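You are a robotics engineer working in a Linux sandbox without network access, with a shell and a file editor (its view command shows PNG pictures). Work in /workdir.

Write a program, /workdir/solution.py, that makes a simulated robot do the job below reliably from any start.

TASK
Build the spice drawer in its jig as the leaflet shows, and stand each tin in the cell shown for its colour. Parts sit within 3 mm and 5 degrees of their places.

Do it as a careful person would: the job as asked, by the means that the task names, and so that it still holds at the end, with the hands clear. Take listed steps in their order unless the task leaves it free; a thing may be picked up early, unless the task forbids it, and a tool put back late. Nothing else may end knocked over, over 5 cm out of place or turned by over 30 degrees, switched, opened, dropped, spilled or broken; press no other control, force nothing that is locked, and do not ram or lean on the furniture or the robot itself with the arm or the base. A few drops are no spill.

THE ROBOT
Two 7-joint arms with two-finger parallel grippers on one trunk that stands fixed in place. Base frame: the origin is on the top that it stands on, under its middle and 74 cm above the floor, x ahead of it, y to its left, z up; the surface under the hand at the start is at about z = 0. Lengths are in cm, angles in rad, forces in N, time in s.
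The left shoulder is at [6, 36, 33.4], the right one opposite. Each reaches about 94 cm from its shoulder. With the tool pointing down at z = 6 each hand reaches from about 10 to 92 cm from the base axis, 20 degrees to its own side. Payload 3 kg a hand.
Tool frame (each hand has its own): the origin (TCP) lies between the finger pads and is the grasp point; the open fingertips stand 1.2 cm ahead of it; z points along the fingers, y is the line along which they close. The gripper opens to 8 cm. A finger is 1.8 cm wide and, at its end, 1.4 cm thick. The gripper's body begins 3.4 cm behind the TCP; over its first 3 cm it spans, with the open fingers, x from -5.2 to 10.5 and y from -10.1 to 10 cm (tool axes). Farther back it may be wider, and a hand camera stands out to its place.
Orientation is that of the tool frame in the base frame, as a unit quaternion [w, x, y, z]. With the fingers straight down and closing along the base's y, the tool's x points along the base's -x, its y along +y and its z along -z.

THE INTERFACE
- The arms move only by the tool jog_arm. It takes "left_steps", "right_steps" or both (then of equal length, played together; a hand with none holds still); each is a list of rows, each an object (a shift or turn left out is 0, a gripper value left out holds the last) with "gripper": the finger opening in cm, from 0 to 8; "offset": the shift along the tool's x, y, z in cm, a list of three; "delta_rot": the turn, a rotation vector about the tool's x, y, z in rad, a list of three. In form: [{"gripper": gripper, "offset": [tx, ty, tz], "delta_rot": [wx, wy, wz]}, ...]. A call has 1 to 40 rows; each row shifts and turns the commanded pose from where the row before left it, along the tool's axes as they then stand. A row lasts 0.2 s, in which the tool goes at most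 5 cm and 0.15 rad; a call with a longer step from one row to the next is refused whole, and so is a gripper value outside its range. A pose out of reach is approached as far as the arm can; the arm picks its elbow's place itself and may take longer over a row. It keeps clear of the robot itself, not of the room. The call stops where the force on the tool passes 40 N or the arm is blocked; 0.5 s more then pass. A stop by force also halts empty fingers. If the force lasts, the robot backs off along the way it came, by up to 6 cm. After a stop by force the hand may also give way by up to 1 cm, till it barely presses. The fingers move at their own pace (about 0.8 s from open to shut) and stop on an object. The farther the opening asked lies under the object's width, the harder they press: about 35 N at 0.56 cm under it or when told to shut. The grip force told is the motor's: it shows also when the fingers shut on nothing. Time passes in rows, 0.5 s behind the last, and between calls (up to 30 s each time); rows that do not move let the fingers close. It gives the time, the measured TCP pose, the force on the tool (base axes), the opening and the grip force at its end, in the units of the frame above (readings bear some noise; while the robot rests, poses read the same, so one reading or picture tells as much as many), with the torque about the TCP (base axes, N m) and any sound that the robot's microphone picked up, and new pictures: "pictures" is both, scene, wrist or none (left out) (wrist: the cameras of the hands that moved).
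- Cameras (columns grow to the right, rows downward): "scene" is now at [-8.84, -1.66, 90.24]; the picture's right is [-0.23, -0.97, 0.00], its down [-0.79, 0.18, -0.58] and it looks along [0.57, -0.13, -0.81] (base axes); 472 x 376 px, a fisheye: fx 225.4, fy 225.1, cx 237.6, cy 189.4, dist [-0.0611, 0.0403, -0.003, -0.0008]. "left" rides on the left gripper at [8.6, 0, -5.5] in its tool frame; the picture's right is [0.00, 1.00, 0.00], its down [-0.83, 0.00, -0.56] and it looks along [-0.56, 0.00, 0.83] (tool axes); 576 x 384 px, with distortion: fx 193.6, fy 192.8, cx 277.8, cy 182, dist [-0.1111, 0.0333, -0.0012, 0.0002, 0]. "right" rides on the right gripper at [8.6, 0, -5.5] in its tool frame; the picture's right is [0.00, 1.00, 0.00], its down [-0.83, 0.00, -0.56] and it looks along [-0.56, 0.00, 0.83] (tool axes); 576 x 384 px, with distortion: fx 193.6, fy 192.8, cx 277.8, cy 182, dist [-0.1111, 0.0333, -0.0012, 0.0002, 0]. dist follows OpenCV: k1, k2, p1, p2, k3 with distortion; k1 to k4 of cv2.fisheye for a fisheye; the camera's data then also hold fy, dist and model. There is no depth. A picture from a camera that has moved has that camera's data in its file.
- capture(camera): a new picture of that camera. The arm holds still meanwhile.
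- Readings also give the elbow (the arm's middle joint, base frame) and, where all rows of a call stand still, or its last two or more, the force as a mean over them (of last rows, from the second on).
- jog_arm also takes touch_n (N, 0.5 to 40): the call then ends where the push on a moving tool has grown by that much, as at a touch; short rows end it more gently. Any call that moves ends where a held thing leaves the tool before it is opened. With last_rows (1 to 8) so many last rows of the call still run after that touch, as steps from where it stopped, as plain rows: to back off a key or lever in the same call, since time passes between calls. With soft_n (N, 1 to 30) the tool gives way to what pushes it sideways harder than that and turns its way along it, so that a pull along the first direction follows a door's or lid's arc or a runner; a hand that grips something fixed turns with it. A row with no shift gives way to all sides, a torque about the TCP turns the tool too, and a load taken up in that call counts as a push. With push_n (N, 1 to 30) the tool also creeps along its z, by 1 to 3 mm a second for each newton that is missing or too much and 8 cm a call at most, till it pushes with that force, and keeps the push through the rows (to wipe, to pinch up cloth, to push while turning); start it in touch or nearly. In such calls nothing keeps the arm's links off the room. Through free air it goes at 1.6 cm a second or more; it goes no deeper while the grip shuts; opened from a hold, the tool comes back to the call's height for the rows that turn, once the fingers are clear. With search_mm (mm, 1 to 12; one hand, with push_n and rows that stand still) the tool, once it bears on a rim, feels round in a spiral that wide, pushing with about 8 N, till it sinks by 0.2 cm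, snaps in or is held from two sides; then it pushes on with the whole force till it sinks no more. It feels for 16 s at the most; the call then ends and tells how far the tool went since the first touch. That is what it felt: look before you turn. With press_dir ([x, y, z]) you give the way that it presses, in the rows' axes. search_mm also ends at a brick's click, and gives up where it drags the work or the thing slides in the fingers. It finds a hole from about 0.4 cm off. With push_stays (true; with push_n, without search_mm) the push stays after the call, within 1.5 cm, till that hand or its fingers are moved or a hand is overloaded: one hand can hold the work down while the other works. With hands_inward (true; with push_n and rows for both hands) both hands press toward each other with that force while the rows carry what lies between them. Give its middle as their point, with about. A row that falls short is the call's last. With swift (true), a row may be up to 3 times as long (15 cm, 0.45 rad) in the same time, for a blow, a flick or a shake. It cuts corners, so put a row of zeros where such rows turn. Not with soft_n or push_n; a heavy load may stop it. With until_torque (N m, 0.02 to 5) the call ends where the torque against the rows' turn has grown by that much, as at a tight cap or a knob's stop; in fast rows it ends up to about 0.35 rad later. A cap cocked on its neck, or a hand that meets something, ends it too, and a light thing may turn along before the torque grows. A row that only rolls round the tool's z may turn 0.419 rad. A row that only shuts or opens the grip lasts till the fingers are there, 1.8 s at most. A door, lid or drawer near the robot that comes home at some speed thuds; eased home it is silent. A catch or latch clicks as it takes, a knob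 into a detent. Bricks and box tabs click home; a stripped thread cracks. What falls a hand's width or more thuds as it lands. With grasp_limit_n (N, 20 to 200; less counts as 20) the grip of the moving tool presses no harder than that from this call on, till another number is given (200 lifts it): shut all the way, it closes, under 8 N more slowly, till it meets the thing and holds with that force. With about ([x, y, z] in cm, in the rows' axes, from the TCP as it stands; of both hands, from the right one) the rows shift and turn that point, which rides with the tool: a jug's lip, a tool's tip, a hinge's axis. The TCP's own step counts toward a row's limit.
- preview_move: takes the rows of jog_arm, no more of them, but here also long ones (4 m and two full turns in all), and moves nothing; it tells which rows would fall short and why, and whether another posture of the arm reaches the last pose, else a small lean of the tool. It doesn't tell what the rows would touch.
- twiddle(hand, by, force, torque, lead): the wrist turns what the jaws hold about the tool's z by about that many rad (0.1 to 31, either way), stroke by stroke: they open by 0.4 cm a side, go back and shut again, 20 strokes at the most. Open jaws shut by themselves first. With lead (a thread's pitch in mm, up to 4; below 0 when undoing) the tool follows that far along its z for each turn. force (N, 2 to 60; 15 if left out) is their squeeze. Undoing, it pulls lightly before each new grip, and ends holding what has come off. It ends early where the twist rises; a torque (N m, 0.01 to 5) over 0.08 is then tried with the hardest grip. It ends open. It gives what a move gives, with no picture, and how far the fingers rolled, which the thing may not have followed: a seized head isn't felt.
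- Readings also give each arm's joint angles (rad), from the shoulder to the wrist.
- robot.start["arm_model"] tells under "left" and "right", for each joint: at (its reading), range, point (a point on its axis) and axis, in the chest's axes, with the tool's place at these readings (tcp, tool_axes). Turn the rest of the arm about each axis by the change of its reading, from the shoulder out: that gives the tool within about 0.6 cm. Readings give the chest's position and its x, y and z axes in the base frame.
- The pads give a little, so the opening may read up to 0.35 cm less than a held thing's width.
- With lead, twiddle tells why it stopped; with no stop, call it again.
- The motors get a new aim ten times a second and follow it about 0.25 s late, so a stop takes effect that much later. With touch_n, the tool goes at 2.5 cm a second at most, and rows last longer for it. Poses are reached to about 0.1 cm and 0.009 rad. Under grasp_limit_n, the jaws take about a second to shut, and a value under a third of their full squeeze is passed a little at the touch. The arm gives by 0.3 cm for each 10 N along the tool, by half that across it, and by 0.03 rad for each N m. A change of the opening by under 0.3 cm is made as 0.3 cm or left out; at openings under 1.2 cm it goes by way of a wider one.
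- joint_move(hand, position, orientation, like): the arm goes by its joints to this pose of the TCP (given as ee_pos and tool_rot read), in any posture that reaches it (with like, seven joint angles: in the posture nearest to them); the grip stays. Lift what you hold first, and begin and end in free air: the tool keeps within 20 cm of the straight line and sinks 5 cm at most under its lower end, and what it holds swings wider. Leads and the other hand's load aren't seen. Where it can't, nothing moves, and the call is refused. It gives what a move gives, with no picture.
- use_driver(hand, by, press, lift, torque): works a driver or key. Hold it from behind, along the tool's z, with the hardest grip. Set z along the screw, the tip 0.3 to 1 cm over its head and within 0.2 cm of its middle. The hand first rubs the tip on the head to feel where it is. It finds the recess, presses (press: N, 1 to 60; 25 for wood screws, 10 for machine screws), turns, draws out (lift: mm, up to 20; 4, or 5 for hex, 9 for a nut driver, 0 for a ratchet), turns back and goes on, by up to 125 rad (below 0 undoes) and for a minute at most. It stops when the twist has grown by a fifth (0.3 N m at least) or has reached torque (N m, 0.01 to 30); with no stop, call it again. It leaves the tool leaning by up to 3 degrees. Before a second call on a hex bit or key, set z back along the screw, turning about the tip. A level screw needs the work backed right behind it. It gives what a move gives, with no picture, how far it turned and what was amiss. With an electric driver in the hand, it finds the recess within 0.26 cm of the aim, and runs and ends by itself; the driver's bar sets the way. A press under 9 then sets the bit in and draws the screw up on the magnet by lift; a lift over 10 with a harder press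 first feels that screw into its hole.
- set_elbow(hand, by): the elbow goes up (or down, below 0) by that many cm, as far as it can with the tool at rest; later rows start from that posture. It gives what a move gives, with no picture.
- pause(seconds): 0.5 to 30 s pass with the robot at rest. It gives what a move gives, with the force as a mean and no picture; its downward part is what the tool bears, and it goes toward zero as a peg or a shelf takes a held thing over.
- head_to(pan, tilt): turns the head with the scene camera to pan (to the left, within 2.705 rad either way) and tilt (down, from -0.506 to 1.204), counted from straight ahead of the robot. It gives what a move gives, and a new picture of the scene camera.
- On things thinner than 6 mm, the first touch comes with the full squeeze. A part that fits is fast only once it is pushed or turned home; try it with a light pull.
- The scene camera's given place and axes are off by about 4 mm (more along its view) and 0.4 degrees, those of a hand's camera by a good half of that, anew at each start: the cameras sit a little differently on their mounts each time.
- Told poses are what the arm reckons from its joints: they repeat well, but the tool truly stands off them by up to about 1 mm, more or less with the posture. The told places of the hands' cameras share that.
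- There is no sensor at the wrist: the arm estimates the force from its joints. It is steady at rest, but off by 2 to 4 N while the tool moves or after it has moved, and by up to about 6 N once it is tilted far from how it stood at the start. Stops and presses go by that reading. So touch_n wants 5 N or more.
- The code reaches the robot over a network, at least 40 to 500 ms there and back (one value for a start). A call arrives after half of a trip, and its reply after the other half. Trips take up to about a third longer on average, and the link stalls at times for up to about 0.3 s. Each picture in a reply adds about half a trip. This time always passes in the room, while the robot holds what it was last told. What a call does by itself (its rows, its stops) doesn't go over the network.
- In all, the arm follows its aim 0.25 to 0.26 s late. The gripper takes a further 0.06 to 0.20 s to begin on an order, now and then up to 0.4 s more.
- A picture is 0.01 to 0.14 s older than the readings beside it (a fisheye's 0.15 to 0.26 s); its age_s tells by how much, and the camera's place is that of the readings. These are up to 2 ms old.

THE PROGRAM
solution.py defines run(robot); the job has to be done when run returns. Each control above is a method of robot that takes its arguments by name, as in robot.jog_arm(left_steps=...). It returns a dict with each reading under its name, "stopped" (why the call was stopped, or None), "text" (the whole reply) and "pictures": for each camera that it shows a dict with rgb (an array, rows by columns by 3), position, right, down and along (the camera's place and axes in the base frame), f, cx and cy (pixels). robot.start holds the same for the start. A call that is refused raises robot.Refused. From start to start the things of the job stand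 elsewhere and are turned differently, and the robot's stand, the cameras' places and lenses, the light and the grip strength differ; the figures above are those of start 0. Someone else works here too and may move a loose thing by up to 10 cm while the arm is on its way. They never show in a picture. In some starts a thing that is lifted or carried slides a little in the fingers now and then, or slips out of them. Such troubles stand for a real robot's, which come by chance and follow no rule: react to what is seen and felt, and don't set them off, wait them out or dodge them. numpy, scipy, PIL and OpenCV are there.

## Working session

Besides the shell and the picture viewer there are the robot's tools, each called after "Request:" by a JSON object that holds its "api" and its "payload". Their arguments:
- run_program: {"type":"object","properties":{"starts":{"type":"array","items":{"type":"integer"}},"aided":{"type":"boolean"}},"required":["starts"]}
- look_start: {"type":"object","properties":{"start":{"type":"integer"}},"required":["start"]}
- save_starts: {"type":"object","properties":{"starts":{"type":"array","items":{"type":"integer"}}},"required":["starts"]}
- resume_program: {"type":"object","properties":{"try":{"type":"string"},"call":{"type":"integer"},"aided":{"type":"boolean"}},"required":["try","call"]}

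Start 0 reads:
time_s: 0.0
left_ee_pos: [42.35, 49.88, 36.44]
left_tool_rot: [-0.001, -0.001, 1.0, 0.0]
left_wrist_force: [0.0, 0.0, 0.0]
left_torque: [0.0, 0.0, 0.0]
left_width: 8.0
left_grasp_force: 0.0
left_joint angles: [-0.351, -0.515, -0.012, 2.498, -0.007, 1.161, -0.358]
left_elbow: [-1.9, 33.21, 64.99]
right_ee_pos: [48.51, 0.85, 32.53]
right_tool_rot: [0.0, 0.0, 1.0, 0.0]
right_wrist_force: [0.0, 0.0, 0.0]
right_torque: [0.0, 0.0, 0.0]
right_width: 8.0
right_grasp_force: 0.2
right_joint angles: [0.63, 0.051, 0.086, 2.025, -0.005, 1.066, 0.717]
right_elbow: [13.51, -29.61, 64.49]
chest position: [0.0, 0.0, 33.39]
chest axes: [[1.0, 0.0, 0.0], [0.0, 1.0, 0.0], [0.0, 0.0, 1.0]]
head pan, tilt: [-0.229, 0.949]
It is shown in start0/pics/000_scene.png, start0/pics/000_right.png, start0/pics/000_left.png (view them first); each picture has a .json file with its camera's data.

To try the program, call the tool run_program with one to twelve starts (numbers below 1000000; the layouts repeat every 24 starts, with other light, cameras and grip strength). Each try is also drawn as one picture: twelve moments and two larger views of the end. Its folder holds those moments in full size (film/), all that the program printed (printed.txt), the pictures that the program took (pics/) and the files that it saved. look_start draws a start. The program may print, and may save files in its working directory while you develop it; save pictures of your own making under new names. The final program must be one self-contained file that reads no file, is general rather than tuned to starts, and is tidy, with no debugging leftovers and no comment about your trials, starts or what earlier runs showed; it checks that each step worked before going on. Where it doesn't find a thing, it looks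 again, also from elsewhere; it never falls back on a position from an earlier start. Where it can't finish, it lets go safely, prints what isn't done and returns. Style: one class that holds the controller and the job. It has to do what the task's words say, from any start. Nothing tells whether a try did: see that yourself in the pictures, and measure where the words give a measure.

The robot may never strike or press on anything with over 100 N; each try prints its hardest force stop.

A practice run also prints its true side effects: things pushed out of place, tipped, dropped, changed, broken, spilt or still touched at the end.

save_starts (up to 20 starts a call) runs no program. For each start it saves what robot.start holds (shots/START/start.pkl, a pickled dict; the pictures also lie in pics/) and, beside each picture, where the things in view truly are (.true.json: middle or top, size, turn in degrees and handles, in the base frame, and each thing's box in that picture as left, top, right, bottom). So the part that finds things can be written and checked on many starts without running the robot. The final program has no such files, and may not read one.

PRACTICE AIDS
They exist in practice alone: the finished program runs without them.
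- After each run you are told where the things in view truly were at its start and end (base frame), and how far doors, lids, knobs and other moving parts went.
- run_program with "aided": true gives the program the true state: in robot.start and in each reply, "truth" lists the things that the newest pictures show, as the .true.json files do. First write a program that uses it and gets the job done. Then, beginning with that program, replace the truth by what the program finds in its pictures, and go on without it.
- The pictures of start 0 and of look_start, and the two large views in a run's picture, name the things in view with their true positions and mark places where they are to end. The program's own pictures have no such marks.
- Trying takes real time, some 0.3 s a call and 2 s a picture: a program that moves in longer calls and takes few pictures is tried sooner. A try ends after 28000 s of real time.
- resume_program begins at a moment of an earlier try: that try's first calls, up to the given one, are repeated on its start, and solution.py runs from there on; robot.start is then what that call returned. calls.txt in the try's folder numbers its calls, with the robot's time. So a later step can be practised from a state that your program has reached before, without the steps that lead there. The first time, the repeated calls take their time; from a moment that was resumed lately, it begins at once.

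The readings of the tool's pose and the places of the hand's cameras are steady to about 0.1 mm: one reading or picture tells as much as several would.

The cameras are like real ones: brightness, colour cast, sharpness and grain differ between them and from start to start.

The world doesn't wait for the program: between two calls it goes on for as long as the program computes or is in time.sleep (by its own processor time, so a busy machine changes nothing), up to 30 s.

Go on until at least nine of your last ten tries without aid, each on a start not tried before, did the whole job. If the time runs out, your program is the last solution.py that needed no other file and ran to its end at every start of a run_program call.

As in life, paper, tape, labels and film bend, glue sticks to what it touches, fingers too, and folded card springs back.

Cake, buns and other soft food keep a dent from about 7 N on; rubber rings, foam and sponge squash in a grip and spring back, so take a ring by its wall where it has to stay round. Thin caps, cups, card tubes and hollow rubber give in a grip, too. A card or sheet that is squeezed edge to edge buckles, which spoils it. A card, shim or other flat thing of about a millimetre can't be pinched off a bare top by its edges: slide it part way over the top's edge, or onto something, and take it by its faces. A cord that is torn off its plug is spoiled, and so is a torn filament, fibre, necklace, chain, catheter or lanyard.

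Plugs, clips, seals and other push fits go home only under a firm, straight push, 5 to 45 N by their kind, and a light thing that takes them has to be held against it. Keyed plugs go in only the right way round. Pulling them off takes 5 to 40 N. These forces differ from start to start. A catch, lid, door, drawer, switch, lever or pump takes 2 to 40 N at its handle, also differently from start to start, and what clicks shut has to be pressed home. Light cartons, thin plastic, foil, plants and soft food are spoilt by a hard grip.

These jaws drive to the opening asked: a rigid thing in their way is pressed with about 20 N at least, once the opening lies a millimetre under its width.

```bash
cd /workdir; ls -laR . | head -50; for f in start0/pics/*.json; do echo $f; cat $f; echo; done; nproc; free -g; python3 -c "import cv2, scipy, numpy, sys; print(cv2.__version__, scipy.__version__, numpy.__version__, sys.version)"
```

```text
.:
total 16
drwxr-xr-x  4 agent agent 4096 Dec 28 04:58 .
drwxr-xr-x 22 root  root  4096 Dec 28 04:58 ..
drwxr-xr-x  2 agent agent 4096 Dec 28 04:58 pics
drwxr-xr-x  3 agent agent 4096 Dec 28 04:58 start0

./pics:
total 8
drwxr-xr-x 2 agent agent 4096 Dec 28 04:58 .
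drwxr-xr-x 4 agent agent 4096 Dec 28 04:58 ..

./start0:
total 12
drwxr-xr-x 3 agent agent 4096 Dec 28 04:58 .
drwxr-xr-x 4 agent agent 4096 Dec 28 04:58 ..
drwxr-xr-x 2 agent agent 4096 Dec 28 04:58 pics

./start0/pics:
total 948
drwxr-xr-x 2 agent agent   4096 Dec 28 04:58 .
drwxr-xr-x 3 agent agent   4096 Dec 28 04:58 ..
-rw-r--r-- 1 agent agent    270 Jan  1  1970 000_left.json
-rw-r--r-- 1 agent agent 317554 Jan  1  1970 000_left.png
-rw-r--r-- 1 agent agent    269 Jan  1  1970 000_right.json
-rw-r--r-- 1 agent agent 318436 Jan  1  1970 000_right.png
-rw-r--r-- 1 agent agent    272 Jan  1  1970 000_scene.json
-rw-r--r-- 1 agent agent 311062 Jan  1  1970 000_scene.png
start0/pics/000_left.json
{"position": [33.69, 49.79, 42.01], "right": [-0.0001, 1.0, 0.0003], "down": [0.8278, -0.0002, 0.561], "along": [0.561, 0.0003, -0.8278], "f": 193.6, "cx": 277.8, "cy": 182.0, "fy": 192.8, "dist": [-0.1111, 0.0333, -0.0012, 0.0002, 0], "model": "radial", "age_s": 0.045}
start0/pics/000_right.json
{"position": [39.92, 0.89, 37.94], "right": [0.0015, 1.0, 0.0009], "down": [0.827, -0.0018, 0.5623], "along": [0.5623, -0.0002, -0.827], "f": 193.6, "cx": 277.8, "cy": 182.0, "fy": 192.8, "dist": [-0.1111, 0.0333, -0.0012, 0.0002, 0], "model": "radial", "age_s": 0.034}
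start0/pics/000_scene.json
{"position": [-8.84, -1.66, 90.24], "right": [-0.2263, -0.9741, 0.0], "down": [-0.7921, 0.1841, -0.582], "along": [0.5669, -0.1317, -0.8132], "f": 225.4, "cx": 237.6, "cy": 189.4, "fy": 225.1, "dist": [-0.0611, 0.0403, -0.003, -0.0008], "model": "fisheye", "age_s": 0.163}
2
               total        used        free      shared  buff/cache   available
Mem:               3           0           3           0           0           3
Swap:              0           0           0
4.12.0 1.16.1 2.3.5 3.13.15 (main, Aug  5 2026, 12:25:43) [GCC 15.3.0]
```

View /workdir/start0/pics/000_scene.png

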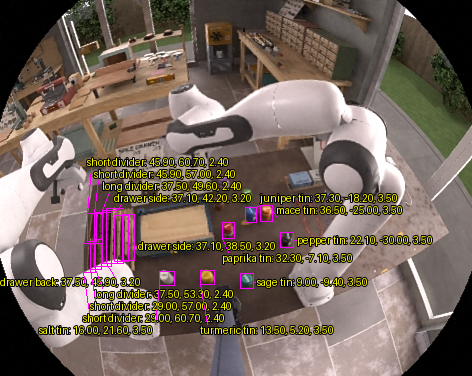

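View /workdir/start0/pics/000_right.png

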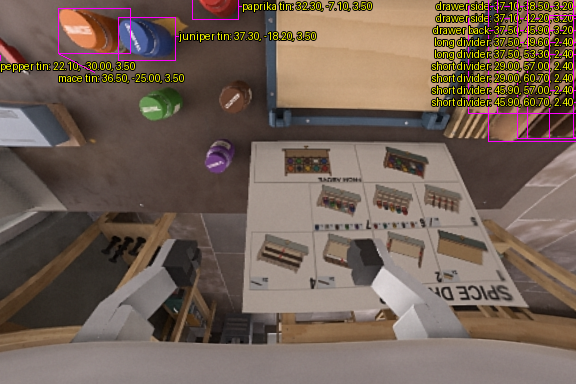

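View /workdir/start0/pics/000_left.png

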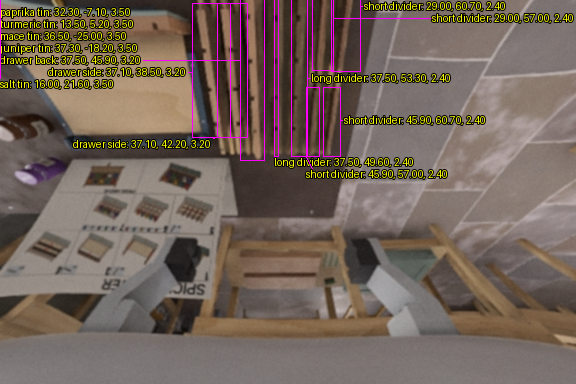

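Request:
{"api": "save_starts", "payload": {"starts": [0,1,2,3,4,5,6,7,8,9,10,11]}}

```text
shots/0: start.pkl, pics/000_scene.true.json, pics/000_right.true.json, pics/000_left.true.json
shots/1: start.pkl, pics/000_scene.true.json, pics/000_right.true.json, pics/000_left.true.json
shots/2: start.pkl, pics/000_scene.true.json, pics/000_right.true.json, pics/000_left.true.json
shots/3: start.pkl, pics/000_scene.true.json, pics/000_right.true.json, pics/000_left.true.json
shots/4: start.pkl, pics/000_scene.true.json, pics/000_right.true.json, pics/000_left.true.json
shots/5: start.pkl, pics/000_scene.true.json, pics/000_right.true.json, pics/000_left.true.json
shots/6: start.pkl, pics/000_scene.true.json, pics/000_right.true.json, pics/000_left.true.json
shots/7: start.pkl, pics/000_scene.true.json, pics/000_right.true.json, pics/000_left.true.json
shots/8: start.pkl, pics/000_scene.true.json, pics/000_right.true.json, pics/000_left.true.json
shots/9: start.pkl, pics/000_scene.true.json, pics/000_right.true.json, pics/000_left.true.json
shots/10: start.pkl, pics/000_scene.true.json, pics/000_right.true.json, pics/000_left.true.json
shots/11: start.pkl, pics/000_scene.true.json, pics/000_right.true.json, pics/000_left.true.json
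```

Request:
{"api": "save_starts", "payload": {"starts": [12,13,14,15,16,17,18,19,20,21,22,23]}}

```text
shots/12: start.pkl, pics/000_scene.true.json, pics/000_right.true.json, pics/000_left.true.json
shots/13: start.pkl, pics/000_scene.true.json, pics/000_right.true.json, pics/000_left.true.json
shots/14: start.pkl, pics/000_scene.true.json, pics/000_right.true.json, pics/000_left.true.json
shots/15: start.pkl, pics/000_scene.true.json, pics/000_right.true.json, pics/000_left.true.json
shots/16: start.pkl, pics/000_scene.true.json, pics/000_right.true.json, pics/000_left.true.json
shots/17: start.pkl, pics/000_scene.true.json, pics/000_right.true.json, pics/000_left.true.json
shots/18: start.pkl, pics/000_scene.true.json, pics/000_right.true.json, pics/000_left.true.json
shots/19: start.pkl, pics/000_scene.true.json, pics/000_right.true.json, pics/000_left.true.json
shots/20: start.pkl, pics/000_scene.true.json, pics/000_right.true.json, pics/000_left.true.json
shots/21: start.pkl, pics/000_scene.true.json, pics/000_right.true.json, pics/000_left.true.json
shots/22: start.pkl, pics/000_scene.true.json, pics/000_right.true.json, pics/000_left.true.json
shots/23: start.pkl, pics/000_scene.true.json, pics/000_right.true.json, pics/000_left.true.json
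```

```bash
cd /workdir; ls -R shots/0; cat shots/0/pics/000_scene.true.json; python3 -c "
import pickle
d=pickle.load(open('shots/0/start.pkl','rb'))
for k,v in d.items():
    if k=='pictures':
        for c,p in v.items(): print(c,{a:(b if a!='rgb' else b.shape) for a,b in p.items()})
    else: print(k,repr(v))
"
```

```text
shots/0:
pics
start.pkl

shots/0/pics:
000_left.json
000_left.png
000_left.true.json
000_right.json
000_right.png
000_right.true.json
000_scene.json
000_scene.png
000_scene.true.json
{"time_s": 0.0, "things": [{"name": "drawer side", "centre": [37.1, 38.5, 3.2], "size": [20.8, 1.2, 5.2], "yaw": 0.0, "tilt": 0, "foot_top_z": [0.6, 5.8], "box": [122, 214, 134, 260]}, {"name": "drawer side", "centre": [37.1, 42.2, 3.2], "size": [20.8, 1.2, 5.2], "yaw": 0.0, "tilt": 180, "foot_top_z": [0.6, 5.8], "box": [114, 215, 128, 261]}, {"name": "drawer back", "centre": [37.5, 45.9, 3.2], "size": [30.5, 1.2, 5.2], "yaw": 0.0, "tilt": 0, "foot_top_z": [0.6, 5.8], "box": [106, 208, 123, 263]}, {"name": "long divider", "centre": [37.5, 49.6, 2.4], "size": [30.5, 0.6, 3.6], "yaw": 0.0, "tilt": 0, "foot_top_z": [0.6, 4.2], "box": [102, 210, 117, 263]}, {"name": "long divider", "centre": [37.5, 53.3, 2.4], "size": [30.5, 0.6, 3.6], "yaw": 0.0, "tilt": 0, "foot_top_z": [0.6, 4.2], "box": [94, 212, 111, 266]}, {"name": "short divider", "centre": [29.0, 57.0, 2.4], "size": [13.4, 0.6, 3.6], "yaw": 0.0, "tilt": 0, "foot_top_z": [0.6, 4.2], "box": [90, 243, 101, 269]}, {"name": "short divider", "centre": [29.0, 60.7, 2.4], "size": [13.4, 0.6, 3.6], "yaw": 0.0, "tilt": 0, "foot_top_z": [0.6, 4.2], "box": [83, 243, 95, 272]}, {"name": "short divider", "centre": [45.9, 57.0, 2.4], "size": [13.4, 0.6, 3.6], "yaw": 0.0, "tilt": 0, "foot_top_z": [0.6, 4.2], "box": [94, 213, 102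, 239]}, {"name": "short divider", "centre": [45.9, 60.7, 2.4], "size": [13.4, 0.6, 3.6], "yaw": 0.0, "tilt": 0, "foot_top_z": [0.6, 4.2], "box": [87, 213, 96, 241]}, {"name": "paprika tin", "centre": [32.3, -7.1, 3.5], "size": [4.6, 4.6, 6.9], "yaw": -70.0, "tilt": 0, "foot_top_z": [0.0, 6.9], "box": [222, 222, 234, 238]}, {"name": "sage tin", "centre": [9.0, -9.4, 3.5], "size": [4.6, 4.6, 6.9], "yaw": 18.0, "tilt": 0, "foot_top_z": [0.0, 6.9], "box": [240, 273, 253, 288]}, {"name": "turmeric tin", "centre": [13.5, 5.2, 3.5], "size": [4.6, 4.6, 6.9], "yaw": 129.0, "tilt": 0, "foot_top_z": [0.0, 6.9], "box": [200, 270, 214, 284]}, {"name": "pepper tin", "centre": [22.1, -30.0, 3.5], "size": [4.6, 4.6, 6.9], "yaw": -4.0, "tilt": 0, "foot_top_z": [0.0, 6.9], "box": [280, 232, 293, 247]}, {"name": "mace tin", "centre": [36.5, -25.0, 3.5], "size": [4.6, 4.6, 6.9], "yaw": 90.0, "tilt": 0, "foot_top_z": [0.0, 6.9], "box": [260, 205, 272, 221]}, {"name": "juniper tin", "centre": [37.3, -18.2, 3.5], "size": [4.6, 4.6, 6.9], "yaw": 11.0, "tilt": 0, "foot_top_z": [0.0, 6.9], "box": [245, 207, 256, 222]}, {"name": "salt tin", "centre": [16.0, 21.6, 3.5], "size": [4.6, 4.6, 6.9], "yaw": 71.0, "tilt": 0, "foot_top_z": [0.0, 6.9], "box": [159, 271, 174, 285]}]}stopped None
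text 'time_s: 0.0\nleft_ee_pos: [42.35, 49.88, 36.44]\nleft_tool_rot: [-0.001, -0.001, 1.0, 0.0]\nleft_wrist_force: [0.0, 0.0, 0.0]\nleft_torque: [0.0, 0.0, 0.0]\nleft_width: 8.0\nleft_grasp_force: 0.0\nleft_joint angles: [-0.351, -0.515, -0.012, 2.498, -0.007, 1.161, -0.358]\nleft_elbow: [-1.9, 33.21, 64.99]\nright_ee_pos: [48.51, 0.85, 32.53]\nright_tool_rot: [0.0, 0.0, 1.0, 0.0]\nright_wrist_force: [0.0, 0.0, 0.0]\nright_torque: [0.0, 0.0, 0.0]\nright_width: 8.0\nright_grasp_force: 0.2\nright_joint angles: [0.63, 0.051, 0.086, 2.025, -0.005, 1.066, 0.717]\nright_elbow: [13.51, -29.61, 64.49]\nchest position: [0.0, 0.0, 33.39]\nchest axes: [[1.0, 0.0, 0.0], [0.0, 1.0, 0.0], [0.0, 0.0, 1.0]]\nhead pan, tilt: [-0.229, 0.949]'
time_s 0.0
left_ee_pos [42.35, 49.88, 36.44]
left_tool_rot [-0.001, -0.001, 1.0, 0.0]
left_wrist_force [0.0, 0.0, 0.0]
left_torque [0.0, 0.0, 0.0]
left_width 8.0
left_grasp_force 0.0
left_joint angles [-0.351, -0.515, -0.012, 2.498, -0.007, 1.161, -0.358]
left_elbow [-1.9, 33.21, 64.99]
right_ee_pos [48.51, 0.85, 32.53]
right_tool_rot [0.0, 0.0, 1.0, 0.0]
right_wrist_force [0.0, 0.0, 0.0]
right_torque [0.0, 0.0, 0.0]
right_width 8.0
right_grasp_force 0.2
right_joint angles [0.63, 0.051, 0.086, 2.025, -0.005, 1.066, 0.717]
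right_elbow [13.51, -29.61, 64.49]
chest position [0.0, 0.0, 33.39]
chest axes [[1.0, 0.0, 0.0], [0.0, 1.0, 0.0], [0.0, 0.0, 1.0]]
head pan, tilt [-0.229, 0.949]
scene {'position': array([-8.84, -1.66, 90.24]), 'right': array([-0.2263, -0.9741,  0.    ]), 'down': array([-0.7921,  0.1841, -0.582 ]), 'along': array([ 0.5669, -0.1317, -0.8132]), 'f': 225.4, 'cx': 237.6, 'cy': 189.4, 'fy': 225.1, 'dist': array([-0.0611,  0.0403, -0.003 , -0.0008]), 'model': 'fisheye', 'age_s': 0.163, 'rgb': (376, 472, 3)}
right {'position': array([39.92,  0.89, 37.94]), 'right': array([1.5e-03, 1.0e+00, 9.0e-04]), 'down': array([ 0.827 , -0.0018,  0.5623]), 'along': array([ 5.623e-01, -2.000e-04, -8.270e-01]), 'f': 193.6, 'cx': 277.8, 'cy': 182.0, 'fy': 192.8, 'dist': array([-0.1111,  0.0333, -0.0012,  0.0002,  0.    ]), 'model': 'radial', 'age_s': 0.034, 'rgb': (384, 576, 3)}
left {'position': array([33.69, 49.79, 42.01]), 'right': array([-1.e-04,  1.e+00,  3.e-04]), 'down': array([ 8.278e-01, -2.000e-04,  5.610e-01]), 'along': array([ 5.610e-01,  3.000e-04, -8.278e-01]), 'f': 193.6, 'cx': 277.8, 'cy': 182.0, 'fy': 192.8, 'dist': array([-0.1111,  0.0333, -0.0012,  0.0002,  0.    ]), 'model': 'radial', 'age_s': 0.045, 'rgb': (384, 576, 3)}
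arm_model {'left': {'at': [-0.35064, -0.514, -0.01239, 2.49687, -0.00698, 1.15995, -0.35709], 'range': [[-2.86234, 2.86234], [-1.72788, 1.72788], [-2.86234, 2.86234], [0.10472, 3.03687], [-2.86234, 2.86234], [-0.57596, 3.12414], [-3.64774, 2.07694]], 'point': [[6.0, 36.0, 0.0], [6.0, 36.0, 0.0], [-8.59, 30.66, 27.52], [-1.88, 33.23, 31.58], [34.14, 46.79, 23.76], [34.14, 46.79, 23.76], [42.36, 49.88, 13.04]], 'axis': [[0.0, 0.0, -1.0], [-0.3435, 0.9392, 0.0], [0.4618, 0.1689, -0.8708], [-0.3536, 0.9354, -0.0061], [-0.8579, -0.3217, 0.4005], [-0.351, 0.9364, 0.0003], [0.0013, 0.0002, 1.0]], 'slides': [False, False, False, False, False, False, False], 'tcp': [42.35, 49.88, 3.04], 'tool_axes': [[-1.0, -0.0016, 0.0013], [-0.0016, 1.0, -0.0002], [-0.0013, -0.0002, -1.0]]}, 'right': {'at': [0.63006, 0.05096, 0.08535, 2.02423, -0.00489, 1.06622, 0.7175], 'range': [[-2.86234, 2.86234], [-1.72788, 1.72788], [-2.86234, 2.86234], [0.10472, 3.03687], [-2.86234, 2.86234], [-0.57596, 3.12414], [-3.64774, 2.07694]], 'point': [[6.0, -36.0, 0.0], [6.0, -36.0, 0.0], [7.3, -35.05, 31.56], [13.52, -29.65, 31.14], [41.88, -4.95, 19.81], [41.88, -4.95, 19.81], [48.51, 0.84, 9.12]], 'axis': [[0.0, 0.0, 1.0], [-0.5892, 0.808, 0.0], [0.0411, 0.03, 0.9987], [-0.6558, 0.7549, 0.0043], [0.6596, 0.5758, -0.4832], [-0.6576, 0.7533, 0.0], [0.0003, 0.0003, -1.0]], 'slides': [False, False, False, False, False, False, False], 'tcp': [48.51, 0.85, -0.88], 'tool_axes': [[-1.0, -0.0001, -0.0003], [-0.0001, 1.0, 0.0003], [0.0003, 0.0003, -1.0]]}}
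```

```bash
cd /workdir; mkdir -p dev tmp; cat > dev/mont.py <<'E'
import sys,cv2,numpy as np
def mont(files,cols,scale=1,out='tmp/m.png',crop=None,rot=False):
    ims=[]
    for f in files:
        im=cv2.imread(f) if isinstance(f,str) else f
        if crop: im=im[crop[1]:crop[3],crop[0]:crop[2]]
        if rot: im=im[::-1,::-1]
        im=cv2.resize(im,None,fx=scale,fy=scale,interpolation=cv2.INTER_CUBIC if scale>1 else cv2.INTER_AREA)
        ims.append(im)
    h=max(i.shape[0] for i in ims);w=max(i.shape[1] for i in ims)
    rows=(len(ims)+cols-1)//cols
    M=np.zeros((rows*h,cols*w,3),np.uint8)
    for k,i in enumerate(ims):
        M[(k//cols)*h:(k//cols)*h+i.shape[0],(k%cols)*w:(k%cols)*w+i.shape[1]]=i
    cv2.imwrite('/workdir/'+out,M)
E
python3 -c "
import sys; sys.path.insert(0,'dev')
from mont import *
mont([f'shots/{i}/pics/000_scene.png' for i in range(12)],4,1,'tmp/m1.png')
mont([f'shots/{i}/pics/000_scene.png' for i in range(12,24)],4,1,'tmp/m2.png')
mont([f'shots/0/pics/000_right.png'],1,3,'tmp/m3.png',rot=True)
"
```

```text
(no output)
```

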